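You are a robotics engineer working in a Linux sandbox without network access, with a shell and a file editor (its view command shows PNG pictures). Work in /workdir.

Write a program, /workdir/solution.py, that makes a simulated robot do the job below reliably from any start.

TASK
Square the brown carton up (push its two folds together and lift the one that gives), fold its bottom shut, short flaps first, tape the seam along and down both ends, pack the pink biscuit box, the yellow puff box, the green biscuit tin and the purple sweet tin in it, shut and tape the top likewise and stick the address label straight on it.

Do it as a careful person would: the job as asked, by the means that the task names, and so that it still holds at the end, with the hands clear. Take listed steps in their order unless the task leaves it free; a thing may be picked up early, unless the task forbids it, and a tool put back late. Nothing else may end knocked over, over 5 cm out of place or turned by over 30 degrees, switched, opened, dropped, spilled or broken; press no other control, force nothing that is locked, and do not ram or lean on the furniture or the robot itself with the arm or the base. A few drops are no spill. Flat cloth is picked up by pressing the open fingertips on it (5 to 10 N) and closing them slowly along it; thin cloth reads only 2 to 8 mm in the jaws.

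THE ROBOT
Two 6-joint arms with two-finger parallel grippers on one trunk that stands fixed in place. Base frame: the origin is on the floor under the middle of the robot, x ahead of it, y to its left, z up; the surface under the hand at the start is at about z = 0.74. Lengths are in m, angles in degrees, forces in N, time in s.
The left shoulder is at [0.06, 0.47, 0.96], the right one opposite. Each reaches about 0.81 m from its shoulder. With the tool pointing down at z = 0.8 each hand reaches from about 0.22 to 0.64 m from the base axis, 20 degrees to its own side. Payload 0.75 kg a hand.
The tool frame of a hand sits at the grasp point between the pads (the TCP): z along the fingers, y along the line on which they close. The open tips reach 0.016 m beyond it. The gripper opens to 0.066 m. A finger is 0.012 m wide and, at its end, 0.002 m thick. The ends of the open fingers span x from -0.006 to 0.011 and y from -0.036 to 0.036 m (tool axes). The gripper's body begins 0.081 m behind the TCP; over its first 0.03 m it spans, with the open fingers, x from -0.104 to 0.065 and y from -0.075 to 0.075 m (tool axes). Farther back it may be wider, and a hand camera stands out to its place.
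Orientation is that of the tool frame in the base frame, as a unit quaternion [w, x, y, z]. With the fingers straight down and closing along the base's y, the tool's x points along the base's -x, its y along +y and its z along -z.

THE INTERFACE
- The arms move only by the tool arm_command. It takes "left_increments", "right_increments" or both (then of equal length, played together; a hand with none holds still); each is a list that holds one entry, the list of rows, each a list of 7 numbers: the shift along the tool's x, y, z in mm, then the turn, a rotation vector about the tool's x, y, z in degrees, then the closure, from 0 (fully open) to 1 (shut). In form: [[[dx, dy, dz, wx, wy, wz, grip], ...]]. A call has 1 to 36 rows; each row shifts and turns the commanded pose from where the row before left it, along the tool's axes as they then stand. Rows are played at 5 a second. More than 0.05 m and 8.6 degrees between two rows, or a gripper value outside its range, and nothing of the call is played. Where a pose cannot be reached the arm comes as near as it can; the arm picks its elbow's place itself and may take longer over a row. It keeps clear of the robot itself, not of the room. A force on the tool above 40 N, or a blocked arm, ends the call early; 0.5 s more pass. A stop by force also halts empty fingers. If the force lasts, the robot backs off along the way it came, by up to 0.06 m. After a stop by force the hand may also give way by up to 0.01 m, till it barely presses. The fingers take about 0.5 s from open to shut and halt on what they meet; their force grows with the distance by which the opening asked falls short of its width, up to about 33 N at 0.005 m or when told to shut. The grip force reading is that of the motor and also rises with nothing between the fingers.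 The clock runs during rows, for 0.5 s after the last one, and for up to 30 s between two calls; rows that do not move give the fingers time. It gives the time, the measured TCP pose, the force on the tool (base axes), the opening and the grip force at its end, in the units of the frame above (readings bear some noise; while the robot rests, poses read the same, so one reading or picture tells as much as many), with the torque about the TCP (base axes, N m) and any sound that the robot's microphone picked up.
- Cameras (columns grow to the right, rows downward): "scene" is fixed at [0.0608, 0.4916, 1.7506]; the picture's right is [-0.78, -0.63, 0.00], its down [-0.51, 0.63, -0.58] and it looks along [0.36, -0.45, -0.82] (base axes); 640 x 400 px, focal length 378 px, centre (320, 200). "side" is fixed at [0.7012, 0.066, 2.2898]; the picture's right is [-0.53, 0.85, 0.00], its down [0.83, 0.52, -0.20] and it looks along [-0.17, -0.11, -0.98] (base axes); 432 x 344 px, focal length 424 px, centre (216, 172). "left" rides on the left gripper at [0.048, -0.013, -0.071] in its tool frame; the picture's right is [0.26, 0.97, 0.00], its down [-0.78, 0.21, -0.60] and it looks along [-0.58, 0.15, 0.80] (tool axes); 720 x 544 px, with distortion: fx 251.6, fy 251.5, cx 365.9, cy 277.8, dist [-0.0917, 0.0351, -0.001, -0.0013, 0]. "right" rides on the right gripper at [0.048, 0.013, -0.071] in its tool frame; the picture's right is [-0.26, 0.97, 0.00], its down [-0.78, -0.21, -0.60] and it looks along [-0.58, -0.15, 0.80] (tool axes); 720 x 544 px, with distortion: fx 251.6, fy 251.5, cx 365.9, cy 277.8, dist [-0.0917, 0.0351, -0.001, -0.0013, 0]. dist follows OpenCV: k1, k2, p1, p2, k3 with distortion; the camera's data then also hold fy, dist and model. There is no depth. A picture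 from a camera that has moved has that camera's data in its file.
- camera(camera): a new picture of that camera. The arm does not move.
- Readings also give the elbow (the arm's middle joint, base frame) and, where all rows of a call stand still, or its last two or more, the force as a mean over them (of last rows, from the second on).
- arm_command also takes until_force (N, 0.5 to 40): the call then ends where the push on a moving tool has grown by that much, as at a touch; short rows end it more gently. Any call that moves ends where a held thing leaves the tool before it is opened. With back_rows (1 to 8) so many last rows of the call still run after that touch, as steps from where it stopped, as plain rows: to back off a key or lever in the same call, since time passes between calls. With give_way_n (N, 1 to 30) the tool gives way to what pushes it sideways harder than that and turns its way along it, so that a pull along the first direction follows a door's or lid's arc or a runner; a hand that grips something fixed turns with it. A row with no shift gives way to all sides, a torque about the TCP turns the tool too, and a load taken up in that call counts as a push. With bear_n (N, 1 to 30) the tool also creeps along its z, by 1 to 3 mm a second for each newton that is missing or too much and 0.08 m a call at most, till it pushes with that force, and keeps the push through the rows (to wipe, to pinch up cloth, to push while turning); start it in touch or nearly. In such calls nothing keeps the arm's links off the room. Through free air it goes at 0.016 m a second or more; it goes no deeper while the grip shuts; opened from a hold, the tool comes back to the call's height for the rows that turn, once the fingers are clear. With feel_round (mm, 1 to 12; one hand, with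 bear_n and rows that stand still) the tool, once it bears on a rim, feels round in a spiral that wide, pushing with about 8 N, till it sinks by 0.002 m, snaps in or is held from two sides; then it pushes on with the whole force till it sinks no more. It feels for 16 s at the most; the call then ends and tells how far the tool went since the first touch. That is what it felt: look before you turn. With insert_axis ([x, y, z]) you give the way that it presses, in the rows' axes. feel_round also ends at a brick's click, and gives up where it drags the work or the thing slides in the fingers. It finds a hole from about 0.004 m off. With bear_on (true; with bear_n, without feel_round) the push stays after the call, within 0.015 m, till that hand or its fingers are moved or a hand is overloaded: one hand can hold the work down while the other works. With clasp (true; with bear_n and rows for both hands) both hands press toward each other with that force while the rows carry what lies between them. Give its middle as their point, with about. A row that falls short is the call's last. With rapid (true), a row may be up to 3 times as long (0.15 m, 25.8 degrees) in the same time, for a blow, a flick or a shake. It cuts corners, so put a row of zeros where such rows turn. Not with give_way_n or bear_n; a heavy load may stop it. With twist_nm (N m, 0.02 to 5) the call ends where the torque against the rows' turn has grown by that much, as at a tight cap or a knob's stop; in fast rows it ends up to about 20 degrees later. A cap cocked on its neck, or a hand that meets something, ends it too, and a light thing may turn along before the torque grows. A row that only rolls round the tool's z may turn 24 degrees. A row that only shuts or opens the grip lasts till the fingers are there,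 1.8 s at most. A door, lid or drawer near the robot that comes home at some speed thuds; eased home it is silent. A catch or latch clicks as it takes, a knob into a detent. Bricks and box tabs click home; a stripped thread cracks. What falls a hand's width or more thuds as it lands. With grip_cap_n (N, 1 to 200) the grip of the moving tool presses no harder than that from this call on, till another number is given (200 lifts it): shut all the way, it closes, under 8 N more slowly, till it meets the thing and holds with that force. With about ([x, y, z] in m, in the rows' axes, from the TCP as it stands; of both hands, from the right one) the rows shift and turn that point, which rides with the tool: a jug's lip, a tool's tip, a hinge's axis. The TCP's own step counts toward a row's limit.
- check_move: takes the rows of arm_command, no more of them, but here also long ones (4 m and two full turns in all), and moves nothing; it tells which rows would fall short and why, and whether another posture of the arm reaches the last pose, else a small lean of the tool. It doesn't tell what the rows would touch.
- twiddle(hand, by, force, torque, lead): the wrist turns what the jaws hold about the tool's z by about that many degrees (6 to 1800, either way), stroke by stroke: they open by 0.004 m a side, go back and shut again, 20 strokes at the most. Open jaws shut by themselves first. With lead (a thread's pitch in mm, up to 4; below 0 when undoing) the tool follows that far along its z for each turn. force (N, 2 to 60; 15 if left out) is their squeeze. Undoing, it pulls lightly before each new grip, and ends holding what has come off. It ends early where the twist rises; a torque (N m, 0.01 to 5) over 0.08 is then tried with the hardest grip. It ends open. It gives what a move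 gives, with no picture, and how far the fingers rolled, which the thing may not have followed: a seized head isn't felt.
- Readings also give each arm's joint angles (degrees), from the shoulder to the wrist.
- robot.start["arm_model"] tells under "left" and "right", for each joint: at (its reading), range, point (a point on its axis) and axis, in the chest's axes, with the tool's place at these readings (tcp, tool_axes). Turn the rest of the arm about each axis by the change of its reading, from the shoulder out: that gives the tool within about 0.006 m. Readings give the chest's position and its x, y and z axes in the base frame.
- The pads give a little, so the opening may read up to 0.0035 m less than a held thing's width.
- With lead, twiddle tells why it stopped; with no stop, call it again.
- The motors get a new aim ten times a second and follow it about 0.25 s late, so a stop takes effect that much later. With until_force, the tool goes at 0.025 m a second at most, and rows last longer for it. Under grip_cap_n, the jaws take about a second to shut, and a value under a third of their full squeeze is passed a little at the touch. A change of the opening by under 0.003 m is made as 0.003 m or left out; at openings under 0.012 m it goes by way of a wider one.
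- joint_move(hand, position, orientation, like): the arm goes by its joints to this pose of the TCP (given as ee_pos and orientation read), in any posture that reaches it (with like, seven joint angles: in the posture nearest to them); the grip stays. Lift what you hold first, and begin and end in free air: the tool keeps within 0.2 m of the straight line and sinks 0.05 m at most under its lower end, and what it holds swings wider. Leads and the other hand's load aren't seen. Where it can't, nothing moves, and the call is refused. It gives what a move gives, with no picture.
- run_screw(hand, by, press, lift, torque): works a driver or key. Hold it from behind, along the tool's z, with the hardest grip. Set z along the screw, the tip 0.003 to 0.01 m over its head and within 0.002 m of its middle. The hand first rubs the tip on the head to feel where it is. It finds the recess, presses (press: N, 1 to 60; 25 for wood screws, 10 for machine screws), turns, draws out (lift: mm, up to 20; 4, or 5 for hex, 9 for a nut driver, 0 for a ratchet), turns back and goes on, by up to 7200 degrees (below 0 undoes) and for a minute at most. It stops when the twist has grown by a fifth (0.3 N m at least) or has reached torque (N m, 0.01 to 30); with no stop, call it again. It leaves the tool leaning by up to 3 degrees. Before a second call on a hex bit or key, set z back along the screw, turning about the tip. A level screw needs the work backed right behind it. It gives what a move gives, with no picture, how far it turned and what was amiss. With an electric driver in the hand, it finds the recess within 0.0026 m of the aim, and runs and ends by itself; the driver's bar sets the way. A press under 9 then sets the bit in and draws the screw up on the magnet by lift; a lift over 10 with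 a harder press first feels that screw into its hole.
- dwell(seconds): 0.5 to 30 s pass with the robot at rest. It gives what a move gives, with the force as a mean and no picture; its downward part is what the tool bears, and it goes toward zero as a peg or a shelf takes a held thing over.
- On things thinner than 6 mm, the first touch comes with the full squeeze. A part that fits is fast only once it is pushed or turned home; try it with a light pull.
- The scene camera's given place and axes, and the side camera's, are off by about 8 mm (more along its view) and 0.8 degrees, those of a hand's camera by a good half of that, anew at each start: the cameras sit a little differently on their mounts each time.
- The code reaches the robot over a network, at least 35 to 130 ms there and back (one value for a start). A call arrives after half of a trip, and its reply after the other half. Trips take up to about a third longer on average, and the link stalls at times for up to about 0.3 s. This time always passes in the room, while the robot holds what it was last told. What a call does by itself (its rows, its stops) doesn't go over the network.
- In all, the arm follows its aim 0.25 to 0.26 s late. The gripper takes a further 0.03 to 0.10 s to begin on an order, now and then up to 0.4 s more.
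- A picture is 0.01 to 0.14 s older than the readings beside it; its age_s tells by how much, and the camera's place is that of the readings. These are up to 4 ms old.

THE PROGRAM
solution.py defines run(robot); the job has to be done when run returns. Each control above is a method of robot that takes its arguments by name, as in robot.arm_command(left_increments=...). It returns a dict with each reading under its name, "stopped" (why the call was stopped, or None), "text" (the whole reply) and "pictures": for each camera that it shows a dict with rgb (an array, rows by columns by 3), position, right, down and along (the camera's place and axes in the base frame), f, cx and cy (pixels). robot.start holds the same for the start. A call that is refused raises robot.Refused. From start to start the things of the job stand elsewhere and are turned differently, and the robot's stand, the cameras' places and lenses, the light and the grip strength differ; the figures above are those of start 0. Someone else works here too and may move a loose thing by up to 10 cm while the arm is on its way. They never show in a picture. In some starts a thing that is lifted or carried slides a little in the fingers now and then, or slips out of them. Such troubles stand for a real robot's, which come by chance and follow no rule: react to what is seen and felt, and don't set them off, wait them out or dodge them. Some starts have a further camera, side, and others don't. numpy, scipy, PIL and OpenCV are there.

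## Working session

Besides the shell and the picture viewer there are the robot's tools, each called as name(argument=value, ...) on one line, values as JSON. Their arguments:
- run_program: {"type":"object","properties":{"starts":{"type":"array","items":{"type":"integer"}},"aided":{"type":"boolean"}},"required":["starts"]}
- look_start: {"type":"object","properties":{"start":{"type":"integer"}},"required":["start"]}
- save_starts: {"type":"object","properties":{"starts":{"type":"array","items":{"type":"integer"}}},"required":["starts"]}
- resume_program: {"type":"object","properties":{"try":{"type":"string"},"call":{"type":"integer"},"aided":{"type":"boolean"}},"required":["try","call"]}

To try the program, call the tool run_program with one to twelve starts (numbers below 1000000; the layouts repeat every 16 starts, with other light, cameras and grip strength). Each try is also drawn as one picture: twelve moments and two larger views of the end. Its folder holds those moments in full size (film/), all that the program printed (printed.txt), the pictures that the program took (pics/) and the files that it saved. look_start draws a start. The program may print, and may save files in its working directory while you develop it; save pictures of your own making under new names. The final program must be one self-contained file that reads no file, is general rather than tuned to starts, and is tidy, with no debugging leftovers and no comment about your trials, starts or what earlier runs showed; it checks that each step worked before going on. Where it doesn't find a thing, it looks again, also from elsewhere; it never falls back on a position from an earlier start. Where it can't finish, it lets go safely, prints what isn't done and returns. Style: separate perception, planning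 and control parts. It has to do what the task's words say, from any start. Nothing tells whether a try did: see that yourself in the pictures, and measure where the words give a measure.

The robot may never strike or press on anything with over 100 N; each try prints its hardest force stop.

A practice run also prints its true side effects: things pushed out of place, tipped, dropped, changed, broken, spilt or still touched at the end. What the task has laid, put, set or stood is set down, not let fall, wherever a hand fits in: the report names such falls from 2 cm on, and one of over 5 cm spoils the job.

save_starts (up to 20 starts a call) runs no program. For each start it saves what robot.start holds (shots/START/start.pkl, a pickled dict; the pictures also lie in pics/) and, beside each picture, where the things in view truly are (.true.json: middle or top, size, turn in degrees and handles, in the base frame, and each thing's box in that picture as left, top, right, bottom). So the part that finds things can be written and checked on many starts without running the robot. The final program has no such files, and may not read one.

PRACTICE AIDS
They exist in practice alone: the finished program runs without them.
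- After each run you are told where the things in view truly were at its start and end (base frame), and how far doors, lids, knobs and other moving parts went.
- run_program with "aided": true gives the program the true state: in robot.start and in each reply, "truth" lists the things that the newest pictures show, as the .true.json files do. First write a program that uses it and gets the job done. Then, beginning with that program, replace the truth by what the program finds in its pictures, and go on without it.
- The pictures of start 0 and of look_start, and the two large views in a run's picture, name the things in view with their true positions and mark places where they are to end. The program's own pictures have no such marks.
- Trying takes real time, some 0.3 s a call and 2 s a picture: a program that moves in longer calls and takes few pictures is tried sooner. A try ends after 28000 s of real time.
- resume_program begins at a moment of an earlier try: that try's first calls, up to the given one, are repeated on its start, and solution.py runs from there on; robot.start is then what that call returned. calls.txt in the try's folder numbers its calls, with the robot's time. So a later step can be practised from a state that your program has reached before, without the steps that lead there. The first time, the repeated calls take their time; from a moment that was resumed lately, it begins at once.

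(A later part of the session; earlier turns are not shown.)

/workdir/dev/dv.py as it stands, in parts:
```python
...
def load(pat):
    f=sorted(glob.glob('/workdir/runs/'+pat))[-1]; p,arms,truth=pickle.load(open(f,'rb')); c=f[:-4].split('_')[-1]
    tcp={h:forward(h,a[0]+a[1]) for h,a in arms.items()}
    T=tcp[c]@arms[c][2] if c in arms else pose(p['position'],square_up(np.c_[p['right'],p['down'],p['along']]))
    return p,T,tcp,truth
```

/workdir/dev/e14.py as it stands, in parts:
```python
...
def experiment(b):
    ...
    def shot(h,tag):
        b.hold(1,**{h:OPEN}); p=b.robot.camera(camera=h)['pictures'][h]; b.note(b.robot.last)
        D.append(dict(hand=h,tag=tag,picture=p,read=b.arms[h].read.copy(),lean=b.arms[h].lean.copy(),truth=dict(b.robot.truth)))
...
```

run_program(starts=[0,1,3,4,5,6,7,8,9,11,13,15], aided=true)

```text
start 0: the program ran to its end; ended at 4 s after 4 calls; force stops 0; side effects: none; picture: runs/075_start0/film.png
truly, at the start (base frame, m): brown carton middle [0.378, -0.036, 0.742], turned -94.0 degrees; pink biscuit box middle [0.341, 0.322, 0.766], turned -27.0 degrees; brown carton inside top [0.336, -0.033, 0.818], turned -94.0 degrees; yellow puff box middle [0.384, 0.407, 0.766], turned -27.0 degrees; green biscuit tin middle [0.437, 0.273, 0.766], turned -27.0 degrees; purple sweet tin middle [0.481, 0.359, 0.766], turned -27.0 degrees; address label middle [0.613, -0.431, 0.815], turned -90.0 degrees; brown carton left bottom flap middle [0.299, 0.005, 0.748], turned to 0.0 degrees (shut 90.0, open 0.0); brown carton front bottom flap middle [0.292, -0.029, 0.742], turned to 0.0 degrees (shut 90.0, open 0.0); brown carton left wall middle [0.381, -0.001, 0.748], turned to 2.0 degrees (shut 90.0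, open 0.0); brown carton back bottom flap middle [0.281, -0.179, 0.751], turned to 0.0 degrees (shut 90.0, open 0.0); brown carton back wall middle [0.367, -0.185, 0.751], turned to 178.0 degrees (shut 90.0, open 0.0); order board middle [0.403, 0.344, 0.744], turned -27.0 degrees; brown carton left top flap middle [0.463, -0.007, 0.748], turned to 0.0 degrees (shut 90.0, open 0.0); brown carton front top flap middle [0.464, -0.042, 0.742], turned to 0.0 degrees (shut 90.0, open 0.0); brown carton back top flap middle [0.453, -0.192, 0.751], turned to 0.0 degrees (shut 90.0, open 0.0)
truly, at the end (base frame, m): brown carton middle [0.378, -0.036, 0.742], turned -94.0 degrees; pink biscuit box middle [0.341, 0.322, 0.766], turned -27.0 degrees; brown carton inside top [0.336, -0.033, 0.818], turned -94.0 degrees; yellow puff box middle [0.384, 0.407, 0.766], turned -27.0 degrees; green biscuit tin middle [0.437, 0.273, 0.766], turned -27.0 degrees; purple sweet tin middle [0.481, 0.359, 0.766], turned -27.0 degrees; address label middle [0.613, -0.431, 0.815], turned -90.0 degrees; blue tape gun middle [0.41, -0.42, 0.769], turned 10.0 degrees; order board middle [0.403, 0.344, 0.744], turned -27.0 degrees; brown carton right wall middle [0.364, -0.221, 0.744], turned to 2.0 degrees (shut 90.0, open 0.0); brown carton right top flap middle [0.446, -0.227, 0.744], turned to -0.0 degrees (shut 90.0, open 0.0); brown carton back wall middle [0.367, -0.185, 0.751], turned to 178.0 degrees (shut 90.0, open 0.0); brown carton back top flap middle [0.453, -0.192, 0.751], turned to 0.0 degrees (shut 90.0, open 0.0); brown carton right bottom flap middle [0.282, -0.214, 0.744], turned to -0.0 degrees (shut 90.0, open 0.0); brown carton back bottom flap middle [0.281, -0.179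, 0.751], turned to 0.0 degrees (shut 90.0, open 0.0); label feeder middle [0.639, -0.431, 0.777], turned -90.0 degrees
truly, parts that move: brown carton left bottom flap turns from 90 (shut) to 0 (open) degrees: 0 at the start, 0 to 0 on the way, 0 at the end; brown carton front bottom flap turns from 90 (shut) to 0 (open) degrees: 0 at the start, 0 to 0 on the way, 0 at the end; brown carton left wall turns from 90 (shut) to 0 (open) degrees: 2 at the start, 2 to 2 on the way, 2 at the end; brown carton back bottom flap turns from 90 (shut) to 0 (open) degrees: 0 at the start, 0 to 0 on the way, 0 at the end; brown carton back wall turns from 90 (shut) to 0 (open) degrees: 178 at the start, 178 to 178 on the way, 178 at the end; brown carton left top flap turns from 90 (shut) to 0 (open) degrees: 0 at the start, 0 to 0 on the way, 0 at the end; brown carton front top flap turns from 90 (shut) to 0 (open) degrees: 0 at the start, 0 to 0 on the way, 0 at the end; brown carton back top flap turns from 90 (shut) to 0 (open) degrees: 0 at the start, 0 to 0 on the way, 0 at the end
EXC

start 1: the program ran to its end; ended at 4 s after 4 calls; force stops 0; side effects: none; picture: runs/075_start1/film.png
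truly, at the start (base frame, m): brown carton middle [0.481, 0.003, 0.742], turned -82.0 degrees; pink biscuit box middle [0.494, 0.38, 0.766], turned 162.0 degrees; brown carton inside top [0.439, -0.003, 0.818], turned -82.0 degrees; yellow puff box middle [0.465, 0.289, 0.766], turned 162.0 degrees; green biscuit tin middle [0.391, 0.413, 0.766], turned 162.0 degrees; purple sweet tin middle [0.362, 0.322, 0.766], turned 162.0 degrees; address label middle [0.674, -0.299, 0.815], turned -92.0 degrees; brown carton left bottom flap middle [0.394, 0.026, 0.748], turned to 0.0 degrees (shut 90.0, open 0.0); brown carton front bottom flap middle [0.395, -0.01, 0.742], turned to 0.0 degrees (shut 90.0, open 0.0); order board middle [0.437, 0.348, 0.744], turned 162.0 degrees; brown carton back bottom flap middle [0.417, -0.158, 0.751], turned to 0.0 degrees (shut 90.0, open 0.0); brown carton left wall middle [0.475, 0.038, 0.748], turned to 2.0 degrees (shut 90.0, open 0.0); brown carton right bottom flap middle [0.426, -0.192, 0.744], turned to -0.0 degrees (shut 90.0, open 0.0); brown carton back wall middle [0.502, -0.145, 0.751], turned to 178.0 degrees (shut 90.0, open 0.0); brown carton right wall middle [0.507, -0.18, 0.744], turned to 2.0 degrees (shut 90.0, open 0.0); brown carton left top flap middle [0.557, 0.05, 0.748], turned to 0.0 degrees (shut 90.0, open 0.0)
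truly, at the end (base frame, m): brown carton middle [0.481, 0.003, 0.742], turned -82.0 degrees; pink biscuit box middle [0.494, 0.38, 0.766], turned 162.0 degrees; brown carton inside top [0.439, -0.003, 0.818], turned -82.0 degrees; yellow puff box middle [0.465, 0.289, 0.766], turned 162.0 degrees; green biscuit tin middle [0.391, 0.413, 0.766], turned 162.0 degrees; purple sweet tin middle [0.362, 0.322, 0.766], turned 162.0 degrees; address label middle [0.674, -0.299, 0.815], turned -92.0 degrees; blue tape gun middle [0.46, -0.37, 0.769], turned 10.0 degrees; order board middle [0.437, 0.348, 0.744], turned 162.0 degrees; brown carton right bottom flap middle [0.426, -0.192, 0.744], turned to -0.0 degrees (shut 90.0, open 0.0); brown carton back bottom flap middle [0.417, -0.158, 0.751], turned to 0.0 degrees (shut 90.0, open 0.0); brown carton right wall middle [0.507, -0.18, 0.744], turned to 2.0 degrees (shut 90.0, open 0.0); brown carton back wall middle [0.502, -0.145, 0.751], turned to 178.0 degrees (shut 90.0, open 0.0); brown carton back top flap middle [0.588, -0.133, 0.751], turned to 0.0 degrees (shut 90.0, open 0.0); label feeder middle [0.7, -0.3, 0.777], turned -92.0 degrees; brown carton left wall middle [0.475, 0.038, 0.748], turned to 2.0 degrees (shut 90.0, open 0.0)
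truly, parts that move: brown carton left bottom flap turns from 90 (shut) to 0 (open) degrees: 0 at the start, 0 to 0 on the way, 0 at the end; brown carton front bottom flap turns from 90 (shut) to 0 (open) degrees: 0 at the start, 0 to 0 on the way, 0 at the end; brown carton back bottom flap turns from 90 (shut) to 0 (open) degrees: 0 at the start, 0 to 0 on the way, 0 at the end; brown carton left wall turns from 90 (shut) to 0 (open) degrees: 2 at the start, 2 to 2 on the way, 2 at the end; brown carton right bottom flap turns from 90 (shut) to 0 (open) degrees: -0 at the start, -0 to -0 on the way, -0 at the end; brown carton back wall turns from 90 (shut) to 0 (open) degrees: 178 at the start, 178 to 178 on the way, 178 at the end; brown carton right wall turns from 90 (shut) to 0 (open) degrees: 2 at the start, 2 to 2 on the way, 2 at the end; brown carton left top flap turns from 90 (shut) to 0 (open) degrees: 0 at the start, 0 to 0 on the way, 0 at the end
EXC

start 3: the program ran to its end; ended at 4 s after 4 calls; force stops 0; side effects: none; picture: runs/075_start3/film.png
truly, at the start (base frame, m): brown carton middle [0.458, 0.082, 0.742], turned -90.0 degrees; pink biscuit box middle [0.493, 0.305, 0.766], turned 55.0 degrees; brown carton inside top [0.416, 0.082, 0.818], turned -90.0 degrees; yellow puff box middle [0.414, 0.36, 0.766], turned 55.0 degrees; green biscuit tin middle [0.555, 0.393, 0.766], turned 55.0 degrees; purple sweet tin middle [0.477, 0.448, 0.766], turned 55.0 degrees; address label middle [0.666, -0.426, 0.815], turned -98.0 degrees; brown carton back bottom flap middle [0.372, -0.068, 0.751], turned to 0.0 degrees (shut 90.0, open 0.0); brown carton front bottom flap middle [0.372, 0.082, 0.742], turned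 to 0.0 degrees (shut 90.0, open 0.0); brown carton back wall middle [0.458, -0.068, 0.751], turned to 178.0 degrees (shut 90.0, open 0.0); brown carton left bottom flap middle [0.376, 0.117, 0.748], turned to 0.0 degrees (shut 90.0, open 0.0); brown carton left wall middle [0.458, 0.117, 0.748], turned to 2.0 degrees (shut 90.0, open 0.0); order board middle [0.479, 0.369, 0.744], turned 55.0 degrees; brown carton back top flap middle [0.544, -0.068, 0.751], turned to 0.0 degrees (shut 90.0, open 0.0); brown carton front top flap middle [0.545, 0.082, 0.742], turned to 0.0 degrees (shut 90.0, open 0.0); brown carton left top flap middle [0.541, 0.117, 0.748], turned to 0.0 degrees (shut 90.0, open 0.0)
truly, at the end (base frame, m): brown carton middle [0.458, 0.082, 0.742], turned -90.0 degrees; pink biscuit box middle [0.493, 0.305, 0.766], turned 55.0 degrees; brown carton inside top [0.416, 0.082, 0.818], turned -90.0 degrees; yellow puff box middle [0.414, 0.36, 0.766], turned 55.0 degrees; green biscuit tin middle [0.555, 0.393, 0.766], turned 55.0 degrees; purple sweet tin middle [0.477, 0.448, 0.766], turned 55.0 degrees; address label middle [0.666, -0.426, 0.815], turned -98.0 degrees; blue tape gun middle [0.459, -0.405, 0.769], turned 10.0 degrees; order board middle [0.479, 0.369, 0.744], turned 55.0 degrees; brown carton left bottom flap middle [0.376, 0.117, 0.748], turned to 0.0 degrees (shut 90.0, open 0.0); brown carton left wall middle [0.458, 0.117, 0.748], turned to 2.0 degrees (shut 90.0, open 0.0); brown carton right bottom flap middle [0.376, -0.103, 0.744], turned to -0.0 degrees (shut 90.0, open 0.0); brown carton right wall middle [0.458, -0.103, 0.744], turned to 2.0 degrees (shut 90.0, open 0.0); brown carton front bottom flap middle [0.372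, 0.082, 0.742], turned to 0.0 degrees (shut 90.0, open 0.0); brown carton left top flap middle [0.541, 0.117, 0.748], turned to 0.0 degrees (shut 90.0, open 0.0); brown carton back bottom flap middle [0.372, -0.068, 0.751], turned to 0.0 degrees (shut 90.0, open 0.0)
truly, parts that move: brown carton back bottom flap turns from 90 (shut) to 0 (open) degrees: 0 at the start, 0 to 0 on the way, 0 at the end; brown carton front bottom flap turns from 90 (shut) to 0 (open) degrees: 0 at the start, 0 to 0 on the way, 0 at the end; brown carton back wall turns from 90 (shut) to 0 (open) degrees: 178 at the start, 178 to 178 on the way, 178 at the end; brown carton left bottom flap turns from 90 (shut) to 0 (open) degrees: 0 at the start, 0 to 0 on the way, 0 at the end; brown carton left wall turns from 90 (shut) to 0 (open) degrees: 2 at the start, 2 to 2 on the way, 2 at the end; brown carton back top flap turns from 90 (shut) to 0 (open) degrees: 0 at the start, 0 to 0 on the way, 0 at the end; brown carton front top flap turns from 90 (shut) to 0 (open) degrees: 0 at the start, 0 to 0 on the way, 0 at the end; brown carton left top flap turns from 90 (shut) to 0 (open) degrees: 0 at the start, 0 to 0 on the way, 0 at the end
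EXC

start 4: the program ran to its end; ended at 4 s after 4 calls; force stops 0; side effects: none; picture: runs/075_start4/film.png
truly, at the start (base frame, m): brown carton middle [0.497, 0.041, 0.742], turned -128.0 degrees; pink biscuit box middle [0.5, 0.385, 0.766], turned 125.0 degrees; brown carton inside top [0.463, 0.067, 0.818], turned -128.0 degrees; yellow puff box middle [0.422, 0.329, 0.766], turned 125.0 degrees; green biscuit tin middle [0.438, 0.473, 0.766], turned 125.0 degrees; purple sweet tin middle [0.359, 0.417, 0.766], turned 125.0 degrees; address label middle [0.663, -0.33, 0.815], turned -89.0 degrees; brown carton back bottom flap middle [0.337, -0.025, 0.751], turned to 0.0 degrees (shut 90.0, open 0.0); brown carton right bottom flap middle [0.318, -0.055, 0.744], turned to -0.0 degrees (shut 90.0, open 0.0); brown carton back wall middle [0.405, -0.078, 0.751], turned to 178.0 degrees (shut 90.0, open 0.0); brown carton right wall middle [0.383, -0.105, 0.744], turned to 2.0 degrees (shut 90.0, open 0.0); brown carton front bottom flap middle [0.428, 0.094, 0.742], turned to 0.0 degrees (shut 90.0, open 0.0); brown carton left bottom flap middle [0.453, 0.119, 0.748], turned to 0.0 degrees (shut 90.0, open 0.0); order board middle [0.435, 0.394, 0.744], turned 125.0 degrees; brown carton back top flap middle [0.473, -0.13, 0.751], turned to 0.0 degrees (shut 90.0, open 0.0); brown carton right top flap middle [0.448, -0.156, 0.744], turned to -0.0 degrees (shut 90.0, open 0.0)
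truly, at the end (base frame, m): pink biscuit box middle [0.5, 0.385, 0.766], turned 125.0 degrees; brown carton inside top [0.463, 0.067, 0.818], turned -128.0 degrees; yellow puff box middle [0.422, 0.329, 0.766], turned 125.0 degrees; green biscuit tin middle [0.438, 0.473, 0.766], turned 125.0 degrees; purple sweet tin middle [0.359, 0.417, 0.766], turned 125.0 degrees; address label middle [0.663, -0.33, 0.815], turned -89.0 degrees; blue tape gun middle [0.46, -0.42, 0.769], turned 10.0 degrees; order board middle [0.435, 0.394, 0.744], turned 125.0 degrees; brown carton right top flap middle [0.448, -0.156, 0.744], turned to -0.0 degrees (shut 90.0, open 0.0); brown carton back top flap middle [0.473, -0.13, 0.751], turned to 0.0 degrees (shut 90.0, open 0.0); brown carton left bottom flap middle [0.453, 0.119, 0.748], turned to 0.0 degrees (shut 90.0, open 0.0); brown carton right wall middle [0.383, -0.105, 0.744], turned to 2.0 degrees (shut 90.0, open 0.0); brown carton front bottom flap middle [0.428, 0.094, 0.742], turned to 0.0 degrees (shut 90.0, open 0.0); brown carton back wall middle [0.405, -0.078, 0.751], turned to 178.0 degrees (shut 90.0, open 0.0); label feeder middle [0.689, -0.329, 0.777], turned -89.0 degrees; brown carton left wall middle [0.518, 0.069, 0.748], turned to 2.0 degrees (shut 90.0, open 0.0)
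truly, parts that move: brown carton back bottom flap turns from 90 (shut) to 0 (open) degrees: 0 at the start, 0 to 0 on the way, 0 at the end; brown carton right bottom flap turns from 90 (shut) to 0 (open) degrees: -0 at the start, -0 to -0 on the way, -0 at the end; brown carton back wall turns from 90 (shut) to 0 (open) degrees: 178 at the start, 178 to 178 on the way, 178 at the end; brown carton right wall turns from 90 (shut) to 0 (open) degrees: 2 at the start, 2 to 2 on the way, 2 at the end; brown carton front bottom flap turns from 90 (shut) to 0 (open) degrees: 0 at the start, 0 to 0 on the way, 0 at the end; brown carton left bottom flap turns from 90 (shut) to 0 (open) degrees: 0 at the start, 0 to 0 on the way, 0 at the end; brown carton back top flap turns from 90 (shut) to 0 (open) degrees: 0 at the start, 0 to 0 on the way, 0 at the end; brown carton right top flap turns from 90 (shut) to 0 (open) degrees: -0 at the start, -0 to -0 on the way, -0 at the end
EXC

start 5: the program ran to its end; ended at 4 s after 4 calls; force stops 0; side effects: none; picture: runs/075_start5/film.png
truly, at the start (base frame, m): brown carton middle [0.361, 0.01, 0.742], turned -92.0 degrees; pink biscuit box middle [0.347, 0.359, 0.766], turned -81.0 degrees; brown carton inside top [0.319, 0.011, 0.818], turned -92.0 degrees; yellow puff box middle [0.442, 0.374, 0.766], turned -81.0 degrees; green biscuit tin middle [0.364, 0.252, 0.766], turned -81.0 degrees; purple sweet tin middle [0.459, 0.267, 0.766], turned -81.0 degrees; address label middle [0.57, -0.331, 0.815], turned -89.0 degrees; order board middle [0.402, 0.322, 0.744], turned -81.0 degrees; brown carton back wall middle [0.355, -0.14, 0.751], turned to 178.0 degrees (shut 90.0, open 0.0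); brown carton left wall middle [0.362, 0.045, 0.748], turned to 2.0 degrees (shut 90.0, open 0.0); brown carton back bottom flap middle [0.269, -0.137, 0.751], turned to 0.0 degrees (shut 90.0, open 0.0); brown carton front bottom flap middle [0.274, 0.013, 0.742], turned to 0.0 degrees (shut 90.0, open 0.0); brown carton left bottom flap middle [0.28, 0.048, 0.748], turned to 0.0 degrees (shut 90.0, open 0.0); brown carton back top flap middle [0.442, -0.143, 0.751], turned to 0.0 degrees (shut 90.0, open 0.0); brown carton front top flap middle [0.447, 0.007, 0.742], turned to 0.0 degrees (shut 90.0, open 0.0); brown carton left top flap middle [0.444, 0.042, 0.748], turned to 0.0 degrees (shut 90.0, open 0.0)
truly, at the end (base frame, m): brown carton middle [0.361, 0.01, 0.742], turned -92.0 degrees; pink biscuit box middle [0.347, 0.359, 0.766], turned -81.0 degrees; brown carton inside top [0.319, 0.011, 0.818], turned -92.0 degrees; yellow puff box middle [0.442, 0.374, 0.766], turned -81.0 degrees; green biscuit tin middle [0.364, 0.252, 0.766], turned -81.0 degrees; purple sweet tin middle [0.459, 0.267, 0.766], turned -81.0 degrees; address label middle [0.57, -0.331, 0.815], turned -89.0 degrees; blue tape gun middle [0.358, -0.352, 0.769], turned 10.0 degrees; order board middle [0.402, 0.322, 0.744], turned -81.0 degrees; label feeder middle [0.596, -0.331, 0.777], turned -89.0 degrees; brown carton right top flap middle [0.436, -0.178, 0.744], turned to -0.0 degrees (shut 90.0, open 0.0); brown carton right wall middle [0.354, -0.175, 0.744], turned to 2.0 degrees (shut 90.0, open 0.0); brown carton back top flap middle [0.442, -0.143, 0.751], turned to 0.0 degrees (shut 90.0, open 0.0); brown carton back wall middle [0.355, -0.14, 0.751], turned to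 178.0 degrees (shut 90.0, open 0.0); brown carton right bottom flap middle [0.272, -0.172, 0.744], turned to -0.0 degrees (shut 90.0, open 0.0); brown carton back bottom flap middle [0.269, -0.137, 0.751], turned to 0.0 degrees (shut 90.0, open 0.0)
truly, parts that move: brown carton back wall turns from 90 (shut) to 0 (open) degrees: 178 at the start, 178 to 178 on the way, 178 at the end; brown carton left wall turns from 90 (shut) to 0 (open) degrees: 2 at the start, 2 to 2 on the way, 2 at the end; brown carton back bottom flap turns from 90 (shut) to 0 (open) degrees: 0 at the start, 0 to 0 on the way, 0 at the end; brown carton front bottom flap turns from 90 (shut) to 0 (open) degrees: 0 at the start, 0 to 0 on the way, 0 at the end; brown carton left bottom flap turns from 90 (shut) to 0 (open) degrees: 0 at the start, 0 to 0 on the way, 0 at the end; brown carton back top flap turns from 90 (shut) to 0 (open) degrees: 0 at the start, 0 to 0 on the way, 0 at the end; brown carton front top flap turns from 90 (shut) to 0 (open) degrees: 0 at the start, 0 to 0 on the way, 0 at the end; brown carton left top flap turns from 90 (shut) to 0 (open) degrees: 0 at the start, 0 to 0 on the way, 0 at the end
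EXC

start 6: the program ran to its end; ended at 4 s after 4 calls; force stops 0; side effects: none; picture: runs/075_start6/film.png
truly, at the start (base frame, m): brown carton middle [0.471, 0.01, 0.742], turned -116.0 degrees; pink biscuit box middle [0.492, 0.281, 0.766], turned 33.0 degrees; brown carton inside top [0.433, 0.028, 0.818], turned -116.0 degrees; yellow puff box middle [0.439, 0.361, 0.766], turned 33.0 degrees; green biscuit tin middle [0.582, 0.34, 0.766], turned 33.0 degrees; purple sweet tin middle [0.53, 0.42, 0.766], turned 33.0 degrees; address label middle [0.673, -0.36, 0.815], turned -92.0 degrees; brown carton back bottom flap middle [0.327, -0.087, 0.751], turned to 0.0 degrees (shut 90.0, open 0.0); brown carton back wall middle [0.404, -0.125, 0.751], turned to 178.0 degrees (shut 90.0, open 0.0); brown carton front bottom flap middle [0.393, 0.048, 0.742], turned to 0.0 degrees (shut 90.0, open 0.0); brown carton left bottom flap middle [0.412, 0.078, 0.748], turned to 0.0 degrees (shut 90.0, open 0.0); brown carton left wall middle [0.486, 0.041, 0.748], turned to 2.0 degrees (shut 90.0, open 0.0); brown carton back top flap middle [0.482, -0.163, 0.751], turned to 0.0 degrees (shut 90.0, open 0.0); brown carton front top flap middle [0.548, -0.029, 0.742], turned to 0.0 degrees (shut 90.0, open 0.0); brown carton left top flap middle [0.56, 0.004, 0.748], turned to 0.0 degrees (shut 90.0, open 0.0); order board middle [0.503, 0.346, 0.744], turned 33.0 degrees
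truly, at the end (base frame, m): brown carton middle [0.471, 0.01, 0.742], turned -116.0 degrees; pink biscuit box middle [0.492, 0.281, 0.766], turned 33.0 degrees; brown carton inside top [0.433, 0.028, 0.818], turned -116.0 degrees; yellow puff box middle [0.439, 0.361, 0.766], turned 33.0 degrees; green biscuit tin middle [0.582, 0.34, 0.766], turned 33.0 degrees; purple sweet tin middle [0.53, 0.42, 0.766], turned 33.0 degrees; address label middle [0.673, -0.36, 0.815], turned -92.0 degrees; blue tape gun middle [0.46, -0.37, 0.769], turned 10.0 degrees; order board middle [0.503, 0.346, 0.744], turned 33.0 degrees; brown carton right top flap middle [0.463, -0.193, 0.744], turned to -0.0 degrees (shut 90.0, open 0.0); brown carton right wall middle [0.389, -0.157, 0.744], turned to 2.0 degrees (shut 90.0, open 0.0); brown carton back top flap middle [0.482, -0.163, 0.751], turned to 0.0 degrees (shut 90.0, open 0.0); brown carton back wall middle [0.404, -0.125, 0.751], turned to 178.0 degrees (shut 90.0, open 0.0); brown carton right bottom flap middle [0.315, -0.12, 0.744], turned to -0.0 degrees (shut 90.0, open 0.0); brown carton back bottom flap middle [0.327, -0.087, 0.751], turned to 0.0 degrees (shut 90.0, open 0.0); brown carton left bottom flap middle [0.412, 0.078, 0.748], turned to 0.0 degrees (shut 90.0, open 0.0)
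truly, parts that move: brown carton back bottom flap turns from 90 (shut) to 0 (open) degrees: 0 at the start, 0 to 0 on the way, 0 at the end; brown carton back wall turns from 90 (shut) to 0 (open) degrees: 178 at the start, 178 to 178 on the way, 178 at the end; brown carton front bottom flap turns from 90 (shut) to 0 (open) degrees: 0 at the start, 0 to 0 on the way, 0 at the end; brown carton left bottom flap turns from 90 (shut) to 0 (open) degrees: 0 at the start, 0 to 0 on the way, 0 at the end; brown carton left wall turns from 90 (shut) to 0 (open) degrees: 2 at the start, 2 to 2 on the way, 2 at the end; brown carton back top flap turns from 90 (shut) to 0 (open) degrees: 0 at the start, 0 to 0 on the way, 0 at the end; brown carton front top flap turns from 90 (shut) to 0 (open) degrees: 0 at the start, 0 to 0 on the way, 0 at the end; brown carton left top flap turns from 90 (shut) to 0 (open) degrees: 0 at the start, 0 to 0 on the way, 0 at the end
EXC

start 7: the program ran to its end; ended at 4 s after 4 calls; force stops 0; side effects: none; picture: runs/075_start7/film.png
truly, at the start (base frame, m): brown carton middle [0.311, 0.059, 0.742], turned -63.0 degrees; pink biscuit box middle [0.457, 0.376, 0.766], turned 152.0 degrees; brown carton inside top [0.274, 0.04, 0.818], turned -63.0 degrees; yellow puff box middle [0.412, 0.291, 0.766], turned 152.0 degrees; green biscuit tin middle [0.361, 0.426, 0.766], turned 152.0 degrees; purple sweet tin middle [0.316, 0.341, 0.766], turned 152.0 degrees; address label middle [0.568, -0.416, 0.815], turned -97.0 degrees; brown carton front bottom flap middle [0.235, 0.019, 0.742], turned to 0.0 degrees (shut 90.0, open 0.0); brown carton left bottom flap middle [0.222, 0.052, 0.748], turned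 to 0.0 degrees (shut 90.0, open 0.0); brown carton left wall middle [0.295, 0.09, 0.748], turned to 2.0 degrees (shut 90.0, open 0.0); brown carton back wall middle [0.38, -0.074, 0.751], turned to 178.0 degrees (shut 90.0, open 0.0); brown carton back bottom flap middle [0.304, -0.114, 0.751], turned to 0.0 degrees (shut 90.0, open 0.0); brown carton left top flap middle [0.368, 0.128, 0.748], turned to 0.0 degrees (shut 90.0, open 0.0); brown carton front top flap middle [0.388, 0.099, 0.742], turned to 0.0 degrees (shut 90.0, open 0.0); order board middle [0.394, 0.354, 0.744], turned 152.0 degrees; brown carton back top flap middle [0.457, -0.034, 0.751], turned to 0.0 degrees (shut 90.0, open 0.0)
truly, at the end (base frame, m): brown carton middle [0.311, 0.059, 0.742], turned -63.0 degrees; pink biscuit box middle [0.457, 0.376, 0.766], turned 152.0 degrees; brown carton inside top [0.274, 0.04, 0.818], turned -63.0 degrees; yellow puff box middle [0.412, 0.291, 0.766], turned 152.0 degrees; green biscuit tin middle [0.361, 0.426, 0.766], turned 152.0 degrees; purple sweet tin middle [0.316, 0.341, 0.766], turned 152.0 degrees; address label middle [0.568, -0.416, 0.815], turned -97.0 degrees; blue tape gun middle [0.361, -0.394, 0.769], turned 8.0 degrees; order board middle [0.394, 0.354, 0.744], turned 152.0 degrees; label feeder middle [0.594, -0.419, 0.777], turned -97.0 degrees; brown carton left top flap middle [0.368, 0.128, 0.748], turned to 0.0 degrees (shut 90.0, open 0.0); brown carton right bottom flap middle [0.323, -0.143, 0.744], turned to -0.0 degrees (shut 90.0, open 0.0); brown carton right wall middle [0.397, -0.105, 0.744], turned to 2.0 degrees (shut 90.0, open 0.0); brown carton back bottom flap middle [0.304, -0.114, 0.751], turned to 0.0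 degrees (shut 90.0, open 0.0); brown carton front top flap middle [0.388, 0.099, 0.742], turned to 0.0 degrees (shut 90.0, open 0.0); brown carton back wall middle [0.38, -0.074, 0.751], turned to 178.0 degrees (shut 90.0, open 0.0)
truly, parts that move: brown carton front bottom flap turns from 90 (shut) to 0 (open) degrees: 0 at the start, 0 to 0 on the way, 0 at the end; brown carton left bottom flap turns from 90 (shut) to 0 (open) degrees: 0 at the start, 0 to 0 on the way, 0 at the end; brown carton left wall turns from 90 (shut) to 0 (open) degrees: 2 at the start, 2 to 2 on the way, 2 at the end; brown carton back wall turns from 90 (shut) to 0 (open) degrees: 178 at the start, 178 to 178 on the way, 178 at the end; brown carton back bottom flap turns from 90 (shut) to 0 (open) degrees: 0 at the start, 0 to 0 on the way, 0 at the end; brown carton left top flap turns from 90 (shut) to 0 (open) degrees: 0 at the start, 0 to 0 on the way, 0 at the end; brown carton front top flap turns from 90 (shut) to 0 (open) degrees: 0 at the start, 0 to 0 on the way, 0 at the end; brown carton back top flap turns from 90 (shut) to 0 (open) degrees: 0 at the start, 0 to 0 on the way, 0 at the end
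EXC

start 8: the program ran to its end; ended at 4 s after 4 calls; force stops 0; side effects: none; picture: runs/075_start8/film.png
truly, at the start (base frame, m): brown carton middle [0.342, 0.026, 0.742], turned -60.0 degrees; pink biscuit box middle [0.287, 0.351, 0.766], turned 0.0 degrees; brown carton inside top [0.306, 0.005, 0.818], turned -60.0 degrees; yellow puff box middle [0.288, 0.447, 0.766], turned 0.0 degrees; green biscuit tin middle [0.395, 0.351, 0.766], turned 0.0 degrees; purple sweet tin middle [0.396, 0.447, 0.766], turned 0.0 degrees; address label middle [0.558, -0.341, 0.815], turned -89.0 degrees; brown carton left bottom flap middle [0.253, 0.015, 0.748], turned to 0.0 degrees (shut 90.0, open 0.0); brown carton left wall middle [0.324, 0.056, 0.748], turned to 2.0 degrees (shut 90.0, open 0.0); brown carton front bottom flap middle [0.267, -0.017, 0.742], turned to 0.0 degrees (shut 90.0, open 0.0); brown carton left top flap middle [0.396, 0.098, 0.748], turned to 0.0 degrees (shut 90.0, open 0.0); order board middle [0.333, 0.399, 0.744], turned 0.0 degrees; brown carton front top flap middle [0.417, 0.069, 0.742], turned to 0.0 degrees (shut 90.0, open 0.0); brown carton back bottom flap middle [0.342, -0.147, 0.751], turned to 0.0 degrees (shut 90.0, open 0.0); brown carton back wall middle [0.417, -0.104, 0.751], turned to 178.0 degrees (shut 90.0, open 0.0); brown carton back top flap middle [0.492, -0.06, 0.751], turned to 0.0 degrees (shut 90.0, open 0.0)
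truly, at the end (base frame, m): brown carton middle [0.342, 0.026, 0.742], turned -60.0 degrees; pink biscuit box middle [0.287, 0.351, 0.766], turned 0.0 degrees; brown carton inside top [0.306, 0.005, 0.818], turned -60.0 degrees; yellow puff box middle [0.288, 0.447, 0.766], turned 0.0 degrees; green biscuit tin middle [0.395, 0.351, 0.766], turned 0.0 degrees; purple sweet tin middle [0.396, 0.447, 0.766], turned 0.0 degrees; address label middle [0.558, -0.341, 0.815], turned -89.0 degrees; blue tape gun middle [0.36, -0.37, 0.769], turned 10.0 degrees; order board middle [0.333, 0.399, 0.744], turned 0.0 degrees; label feeder middle [0.584, -0.341, 0.777], turned -89.0 degrees; brown carton right bottom flap middle [0.363, -0.175, 0.744], turned to -0.0 degrees (shut 90.0, open 0.0); brown carton back bottom flap middle [0.342, -0.147, 0.751], turned to 0.0 degrees (shut 90.0, open 0.0); brown carton right wall middle [0.435, -0.134, 0.744], turned to 2.0 degrees (shut 90.0, open 0.0); brown carton back wall middle [0.417, -0.104, 0.751], turned to 178.0 degrees (shut 90.0, open 0.0); brown carton left top flap middle [0.396, 0.098, 0.748], turned to 0.0 degrees (shut 90.0, open 0.0); brown carton right top flap middle [0.506, -0.093, 0.744], turned to -0.0 degrees (shut 90.0, open 0.0)
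truly, parts that move: brown carton left bottom flap turns from 90 (shut) to 0 (open) degrees: 0 at the start, 0 to 0 on the way, 0 at the end; brown carton left wall turns from 90 (shut) to 0 (open) degrees: 2 at the start, 2 to 2 on the way, 2 at the end; brown carton front bottom flap turns from 90 (shut) to 0 (open) degrees: 0 at the start, 0 to 0 on the way, 0 at the end; brown carton left top flap turns from 90 (shut) to 0 (open) degrees: 0 at the start, 0 to 0 on the way, 0 at the end; brown carton front top flap turns from 90 (shut) to 0 (open) degrees: 0 at the start, 0 to 0 on the way, 0 at the end; brown carton back bottom flap turns from 90 (shut) to 0 (open) degrees: 0 at the start, 0 to 0 on the way, 0 at the end; brown carton back wall turns from 90 (shut) to 0 (open) degrees: 178 at the start, 178 to 178 on the way, 178 at the end; brown carton back top flap turns from 90 (shut) to 0 (open) degrees: 0 at the start, 0 to 0 on the way, 0 at the end
EXC

start 9: the program ran to its end; ended at 4 s after 4 calls; force stops 0; side effects: none; picture: runs/075_start9/film.png
truly, at the start (base frame, m): brown carton middle [0.401, 0.11, 0.742], turned -117.0 degrees; pink biscuit box middle [0.434, 0.437, 0.766], turned 173.0 degrees; brown carton inside top [0.363, 0.129, 0.818], turned -117.0 degrees; yellow puff box middle [0.423, 0.342, 0.766], turned 173.0 degrees; green biscuit tin middle [0.327, 0.449, 0.766], turned 173.0 degrees; purple sweet tin middle [0.316, 0.354, 0.766], turned 173.0 degrees; address label middle [0.565, -0.326, 0.815], turned -85.0 degrees; brown carton back bottom flap middle [0.256, 0.015, 0.751], turned to 0.0 degrees (shut 90.0, open 0.0); brown carton back wall middle [0.333, -0.024, 0.751], turned to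 178.0 degrees (shut 90.0, open 0.0); brown carton back top flap middle [0.41, -0.063, 0.751], turned to 0.0 degrees (shut 90.0, open 0.0); brown carton front bottom flap middle [0.324, 0.149, 0.742], turned to 0.0 degrees (shut 90.0, open 0.0); order board middle [0.384, 0.394, 0.744], turned 173.0 degrees; brown carton left bottom flap middle [0.343, 0.178, 0.748], turned to 0.0 degrees (shut 90.0, open 0.0); brown carton left wall middle [0.417, 0.141, 0.748], turned to 2.0 degrees (shut 90.0, open 0.0); brown carton front top flap middle [0.478, 0.071, 0.742], turned to 0.0 degrees (shut 90.0, open 0.0); brown carton left top flap middle [0.49, 0.104, 0.748], turned to 0.0 degrees (shut 90.0, open 0.0)
truly, at the end (base frame, m): brown carton middle [0.401, 0.11, 0.742], turned -117.0 degrees; pink biscuit box middle [0.434, 0.437, 0.766], turned 173.0 degrees; brown carton inside top [0.363, 0.129, 0.818], turned -117.0 degrees; yellow puff box middle [0.423, 0.342, 0.766], turned 173.0 degrees; green biscuit tin middle [0.327, 0.449, 0.766], turned 173.0 degrees; purple sweet tin middle [0.316, 0.354, 0.766], turned 173.0 degrees; address label middle [0.565, -0.326, 0.815], turned -85.0 degrees; blue tape gun middle [0.36, -0.37, 0.769], turned 10.0 degrees; order board middle [0.384, 0.394, 0.744], turned 173.0 degrees; label feeder middle [0.591, -0.323, 0.777], turned -85.0 degrees; brown carton left bottom flap middle [0.343, 0.178, 0.748], turned to 0.0 degrees (shut 90.0, open 0.0); brown carton left wall middle [0.417, 0.141, 0.748], turned to 2.0 degrees (shut 90.0, open 0.0); brown carton front bottom flap middle [0.324, 0.149, 0.742], turned to 0.0 degrees (shut 90.0, open 0.0); brown carton right top flap middle [0.391, -0.092, 0.744], turned to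 -0.0 degrees (shut 90.0, open 0.0); brown carton left top flap middle [0.49, 0.104, 0.748], turned to 0.0 degrees (shut 90.0, open 0.0); brown carton back top flap middle [0.41, -0.063, 0.751], turned to 0.0 degrees (shut 90.0, open 0.0)
truly, parts that move: brown carton back bottom flap turns from 90 (shut) to 0 (open) degrees: 0 at the start, 0 to 0 on the way, 0 at the end; brown carton back wall turns from 90 (shut) to 0 (open) degrees: 178 at the start, 178 to 178 on the way, 178 at the end; brown carton back top flap turns from 90 (shut) to 0 (open) degrees: 0 at the start, 0 to 0 on the way, 0 at the end; brown carton front bottom flap turns from 90 (shut) to 0 (open) degrees: 0 at the start, 0 to 0 on the way, 0 at the end; brown carton left bottom flap turns from 90 (shut) to 0 (open) degrees: 0 at the start, 0 to 0 on the way, 0 at the end; brown carton left wall turns from 90 (shut) to 0 (open) degrees: 2 at the start, 2 to 2 on the way, 2 at the end; brown carton front top flap turns from 90 (shut) to 0 (open) degrees: 0 at the start, 0 to 0 on the way, 0 at the end; brown carton left top flap turns from 90 (shut) to 0 (open) degrees: 0 at the start, 0 to 0 on the way, 0 at the end
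EXC

start 11: the program ran to its end; ended at 4 s after 4 calls; force stops 0; side effects: none; picture: runs/075_start11/film.png
truly, at the start (base frame, m): brown carton middle [0.397, -0.093, 0.742], turned -82.0 degrees; pink biscuit box middle [0.44, 0.286, 0.766], turned 80.0 degrees; brown carton inside top [0.355, -0.098, 0.818], turned -82.0 degrees; yellow puff box middle [0.346, 0.304, 0.766], turned 80.0 degrees; green biscuit tin middle [0.46, 0.392, 0.766], turned 80.0 degrees; purple sweet tin middle [0.365, 0.41, 0.766], turned 80.0 degrees; address label middle [0.575, -0.398, 0.815], turned -90.0 degrees; brown carton left wall middle [0.392, -0.058, 0.748], turned to 2.0 degrees (shut 90.0, open 0.0); brown carton left bottom flap middle [0.31, -0.069, 0.748], turned to 0.0 degrees (shut 90.0, open 0.0); brown carton front bottom flap middle [0.311, -0.104, 0.742], turned to 0.0 degrees (shut 90.0, open 0.0); brown carton left top flap middle [0.474, -0.047, 0.748], turned to 0.0 degrees (shut 90.0, open 0.0); brown carton front top flap middle [0.482, -0.081, 0.742], turned to 0.0 degrees (shut 90.0, open 0.0); order board middle [0.401, 0.339, 0.744], turned 80.0 degrees; brown carton back wall middle [0.417, -0.241, 0.751], turned to 178.0 degrees (shut 90.0, open 0.0); brown carton back bottom flap middle [0.332, -0.253, 0.751], turned to 0.0 degrees (shut 90.0, open 0.0); brown carton back top flap middle [0.503, -0.229, 0.751], turned to 0.0 degrees (shut 90.0, open 0.0)
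truly, at the end (base frame, m): brown carton middle [0.397, -0.093, 0.742], turned -82.0 degrees; pink biscuit box middle [0.44, 0.286, 0.766], turned 80.0 degrees; brown carton inside top [0.355, -0.098, 0.818], turned -82.0 degrees; yellow puff box middle [0.346, 0.304, 0.766], turned 80.0 degrees; green biscuit tin middle [0.46, 0.392, 0.766], turned 80.0 degrees; purple sweet tin middle [0.365, 0.41, 0.766], turned 80.0 degrees; address label middle [0.575, -0.398, 0.815], turned -90.0 degrees; order board middle [0.401, 0.339, 0.744], turned 80.0 degrees; blue tape gun middle [0.36, -0.47, 0.769], turned 10.0 degrees; brown carton back wall middle [0.417, -0.241, 0.751], turned to 178.0 degrees (shut 90.0, open 0.0); brown carton back bottom flap middle [0.332, -0.253, 0.751], turned to 0.0 degrees (shut 90.0, open 0.0); brown carton back top flap middle [0.503, -0.229, 0.751], turned to 0.0 degrees (shut 90.0, open 0.0); label feeder middle [0.601, -0.398, 0.777], turned -90.0 degrees; brown carton front bottom flap middle [0.311, -0.104, 0.742], turned to 0.0 degrees (shut 90.0, open 0.0); brown carton front top flap middle [0.482, -0.081, 0.742], turned to 0.0 degrees (shut 90.0, open 0.0); brown carton left wall middle [0.392, -0.058, 0.748], turned to 2.0 degrees (shut 90.0, open 0.0)
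truly, parts that move: brown carton left wall turns from 90 (shut) to 0 (open) degrees: 2 at the start, 2 to 2 on the way, 2 at the end; brown carton left bottom flap turns from 90 (shut) to 0 (open) degrees: 0 at the start, 0 to 0 on the way, 0 at the end; brown carton front bottom flap turns from 90 (shut) to 0 (open) degrees: 0 at the start, 0 to 0 on the way, 0 at the end; brown carton left top flap turns from 90 (shut) to 0 (open) degrees: 0 at the start, 0 to 0 on the way, 0 at the end; brown carton front top flap turns from 90 (shut) to 0 (open) degrees: 0 at the start, 0 to 0 on the way, 0 at the end; brown carton back wall turns from 90 (shut) to 0 (open) degrees: 178 at the start, 178 to 178 on the way, 178 at the end; brown carton back bottom flap turns from 90 (shut) to 0 (open) degrees: 0 at the start, 0 to 0 on the way, 0 at the end; brown carton back top flap turns from 90 (shut) to 0 (open) degrees: 0 at the start, 0 to 0 on the way, 0 at the end
EXC

start 13: the program ran to its end; ended at 4 s after 4 calls; force stops 0; side effects: none; picture: runs/075_start13/film.png
truly, at the start (base frame, m): brown carton middle [0.436, -0.028, 0.742], turned -121.0 degrees; pink biscuit box middle [0.422, 0.458, 0.766], turned -158.0 degrees; brown carton inside top [0.4, -0.007, 0.818], turned -121.0 degrees; yellow puff box middle [0.458, 0.369, 0.766], turned -158.0 degrees; green biscuit tin middle [0.322, 0.417, 0.766], turned -158.0 degrees; purple sweet tin middle [0.358, 0.328, 0.766], turned -158.0 degrees; address label middle [0.619, -0.408, 0.815], turned -88.0 degrees; brown carton front bottom flap middle [0.362, 0.016, 0.742], turned to 0.0 degrees (shut 90.0, open 0.0); brown carton left bottom flap middle [0.383, 0.044, 0.748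], turned to 0.0 degrees (shut 90.0, open 0.0); brown carton back bottom flap middle [0.286, -0.113, 0.751], turned to 0.0 degrees (shut 90.0, open 0.0); brown carton left wall middle [0.454, 0.002, 0.748], turned to 2.0 degrees (shut 90.0, open 0.0); brown carton back wall middle [0.36, -0.157, 0.751], turned to 178.0 degrees (shut 90.0, open 0.0); brown carton front top flap middle [0.511, -0.072, 0.742], turned to 0.0 degrees (shut 90.0, open 0.0); brown carton left top flap middle [0.525, -0.04, 0.748], turned to 0.0 degrees (shut 90.0, open 0.0); brown carton back top flap middle [0.435, -0.201, 0.751], turned to 0.0 degrees (shut 90.0, open 0.0); order board middle [0.399, 0.397, 0.744], turned -158.0 degrees
truly, at the end (base frame, m): brown carton middle [0.436, -0.028, 0.742], turned -121.0 degrees; pink biscuit box middle [0.422, 0.458, 0.766], turned -158.0 degrees; brown carton inside top [0.4, -0.007, 0.818], turned -121.0 degrees; yellow puff box middle [0.458, 0.369, 0.766], turned -158.0 degrees; green biscuit tin middle [0.322, 0.417, 0.766], turned -158.0 degrees; purple sweet tin middle [0.358, 0.328, 0.766], turned -158.0 degrees; address label middle [0.619, -0.408, 0.815], turned -88.0 degrees; blue tape gun middle [0.41, -0.42, 0.769], turned 10.0 degrees; order board middle [0.399, 0.397, 0.744], turned -158.0 degrees; brown carton right top flap middle [0.413, -0.229, 0.744], turned to -0.0 degrees (shut 90.0, open 0.0); brown carton back top flap middle [0.435, -0.201, 0.751], turned to 0.0 degrees (shut 90.0, open 0.0); brown carton right wall middle [0.342, -0.188, 0.744], turned to 2.0 degrees (shut 90.0, open 0.0); brown carton back wall middle [0.36, -0.157, 0.751], turned to 178.0 degrees (shut 90.0, open 0.0); label feeder middle [0.645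, -0.407, 0.777], turned -88.0 degrees; brown carton back bottom flap middle [0.286, -0.113, 0.751], turned to 0.0 degrees (shut 90.0, open 0.0); brown carton front top flap middle [0.511, -0.072, 0.742], turned to 0.0 degrees (shut 90.0, open 0.0)
truly, parts that move: brown carton front bottom flap turns from 90 (shut) to 0 (open) degrees: 0 at the start, 0 to 0 on the way, 0 at the end; brown carton left bottom flap turns from 90 (shut) to 0 (open) degrees: 0 at the start, 0 to 0 on the way, 0 at the end; brown carton back bottom flap turns from 90 (shut) to 0 (open) degrees: 0 at the start, 0 to 0 on the way, 0 at the end; brown carton left wall turns from 90 (shut) to 0 (open) degrees: 2 at the start, 2 to 2 on the way, 2 at the end; brown carton back wall turns from 90 (shut) to 0 (open) degrees: 178 at the start, 178 to 178 on the way, 178 at the end; brown carton front top flap turns from 90 (shut) to 0 (open) degrees: 0 at the start, 0 to 0 on the way, 0 at the end; brown carton left top flap turns from 90 (shut) to 0 (open) degrees: 0 at the start, 0 to 0 on the way, 0 at the end; brown carton back top flap turns from 90 (shut) to 0 (open) degrees: 0 at the start, 0 to 0 on the way, 0 at the end
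EXC

start 15: the program ran to its end; ended at 4 s after 4 calls; force stops 0; side effects: none; picture: runs/075_start15/film.png
truly, at the start (base frame, m): brown carton middle [0.478, 0.012, 0.742], turned -100.0 degrees; pink biscuit box middle [0.376, 0.378, 0.766], turned -80.0 degrees; brown carton inside top [0.437, 0.019, 0.818], turned -100.0 degrees; yellow puff box middle [0.471, 0.394, 0.766], turned -80.0 degrees; green biscuit tin middle [0.394, 0.271, 0.766], turned -80.0 degrees; purple sweet tin middle [0.489, 0.288, 0.766], turned -80.0 degrees; address label middle [0.667, -0.483, 0.815], turned -92.0 degrees; brown carton back bottom flap middle [0.367, -0.12, 0.751], turned to 0.0 degrees (shut 90.0, open 0.0); brown carton front bottom flap middle [0.393, 0.027, 0.742], turned to 0.0 degrees (shut 90.0, open 0.0); brown carton left bottom flap middle [0.403, 0.061, 0.748], turned to 0.0 degrees (shut 90.0, open 0.0); brown carton back wall middle [0.452, -0.136, 0.751], turned to 178.0 degrees (shut 90.0, open 0.0); brown carton left wall middle [0.484, 0.047, 0.748], turned to 2.0 degrees (shut 90.0, open 0.0); order board middle [0.431, 0.341, 0.744], turned -80.0 degrees; brown carton back top flap middle [0.537, -0.151, 0.751], turned to 0.0 degrees (shut 90.0, open 0.0); brown carton front top flap middle [0.563, -0.003, 0.742], turned to 0.0 degrees (shut 90.0, open 0.0); brown carton left top flap middle [0.566, 0.032, 0.748], turned to 0.0 degrees (shut 90.0, open 0.0)
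truly, at the end (base frame, m): brown carton middle [0.478, 0.012, 0.742], turned -100.0 degrees; pink biscuit box middle [0.376, 0.378, 0.766], turned -80.0 degrees; brown carton inside top [0.437, 0.019, 0.818], turned -100.0 degrees; yellow puff box middle [0.471, 0.394, 0.766], turned -80.0 degrees; green biscuit tin middle [0.394, 0.271, 0.766], turned -80.0 degrees; purple sweet tin middle [0.489, 0.288, 0.766], turned -80.0 degrees; address label middle [0.667, -0.483, 0.815], turned -92.0 degrees; order board middle [0.431, 0.341, 0.744], turned -80.0 degrees; blue tape gun middle [0.46, -0.47, 0.769], turned 10.0 degrees; brown carton right wall middle [0.445, -0.17, 0.744], turned to 2.0 degrees (shut 90.0, open 0.0); brown carton right bottom flap middle [0.364, -0.156, 0.744], turned to -0.0 degrees (shut 90.0, open 0.0); brown carton right top flap middle [0.527, -0.185, 0.744], turned to -0.0 degrees (shut 90.0, open 0.0); brown carton back wall middle [0.452, -0.136, 0.751], turned to 178.0 degrees (shut 90.0, open 0.0); brown carton back bottom flap middle [0.367, -0.12, 0.751], turned to 0.0 degrees (shut 90.0, open 0.0); brown carton back top flap middle [0.537, -0.151, 0.751], turned to 0.0 degrees (shut 90.0, open 0.0); brown carton left bottom flap middle [0.403, 0.061, 0.748], turned to 0.0 degrees (shut 90.0, open 0.0)
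truly, parts that move: brown carton back bottom flap turns from 90 (shut) to 0 (open) degrees: 0 at the start, 0 to 0 on the way, 0 at the end; brown carton front bottom flap turns from 90 (shut) to 0 (open) degrees: 0 at the start, 0 to 0 on the way, 0 at the end; brown carton left bottom flap turns from 90 (shut) to 0 (open) degrees: 0 at the start, 0 to 0 on the way, 0 at the end; brown carton back wall turns from 90 (shut) to 0 (open) degrees: 178 at the start, 178 to 178 on the way, 178 at the end; brown carton left wall turns from 90 (shut) to 0 (open) degrees: 2 at the start, 2 to 2 on the way, 2 at the end; brown carton back top flap turns from 90 (shut) to 0 (open) degrees: 0 at the start, 0 to 0 on the way, 0 at the end; brown carton front top flap turns from 90 (shut) to 0 (open) degrees: 0 at the start, 0 to 0 on the way, 0 at the end; brown carton left top flap turns from 90 (shut) to 0 (open) degrees: 0 at the start, 0 to 0 on the way, 0 at the end
EXC
```

```bash
cd /workdir/runs; tail -qn 2 075_*/log.txt | cut -c1-200; du -sh 075_start0; df -h /workdir | tail -1
```

```text
KeyError: 'left_joint angles'

KeyError: 'left_joint angles'

KeyError: 'left_joint angles'

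KeyError: 'left_joint angles'

KeyError: 'left_joint angles'

KeyError: 'left_joint angles'

KeyError: 'left_joint angles'

KeyError: 'left_joint angles'

KeyError: 'left_joint angles'

KeyError: 'left_joint angles'

KeyError: 'left_joint angles'

KeyError: 'left_joint angles'

7.8M	075_start0
/dev/vda        252G  3.4G   78G   5% /
```

```bash
cd /workdir/dev; sed -i 's/; b.note(b.robot.last)//' e14.py; ./mk e14.py; rm -rf ../runs/075_*; cat > /tmp/fake.py <<'EOF'
import os,pickle,json
os.chdir('/workdir/runs/dry')
g={'__name__':'sol'}; exec(compile(open('/workdir/solution.py').read(),'solution.py','exec'),g); np=g['np']
for s in (0,4,5,7,9,11):
    start=pickle.load(open(f'/workdir/shots/{s}/start.pkl','rb')); tr=[]
    for c in ('scene','side','left','right'):
        j=json.load(open(f'/workdir/shots/{s}/pics/000_{c}.true.json')); tr+=(j if isinstance(j,list) else j.get('things',j.get('truth')))
    start['truth']=tr+[dict(name='blue tape gun',centre=[0.36,-0.37,0.769],yaw=10)]
    class Fake:
        Refused=Exception
        def __init__(s): s.start=start
        def __getattr__(s,n): return lambda **k: dict(start,text='') if n!='camera' else dict(pictures=start['pictures'],text='')
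    g['run'](Fake())
print(open('log.txt').read()[-300:])
EOF
python3 /tmp/fake.py
```

```text
.777  -0.     65.36   49.509]
   ! 123 0.0 
   ! 124 0.0 
   ! 125 None 
goto right [  8.829  10.747 106.153  -5.98   38.513  12.699]
   ! 126 0.0 
   ! 127 0.0 
   ! 128 None 
goto right [  9.278  13.357 114.639 -17.291  18.127  24.102]
   ! 129 0.0 
   ! 130 0.0 
   ! 131 None 
   ! 132 0.0 
done
```

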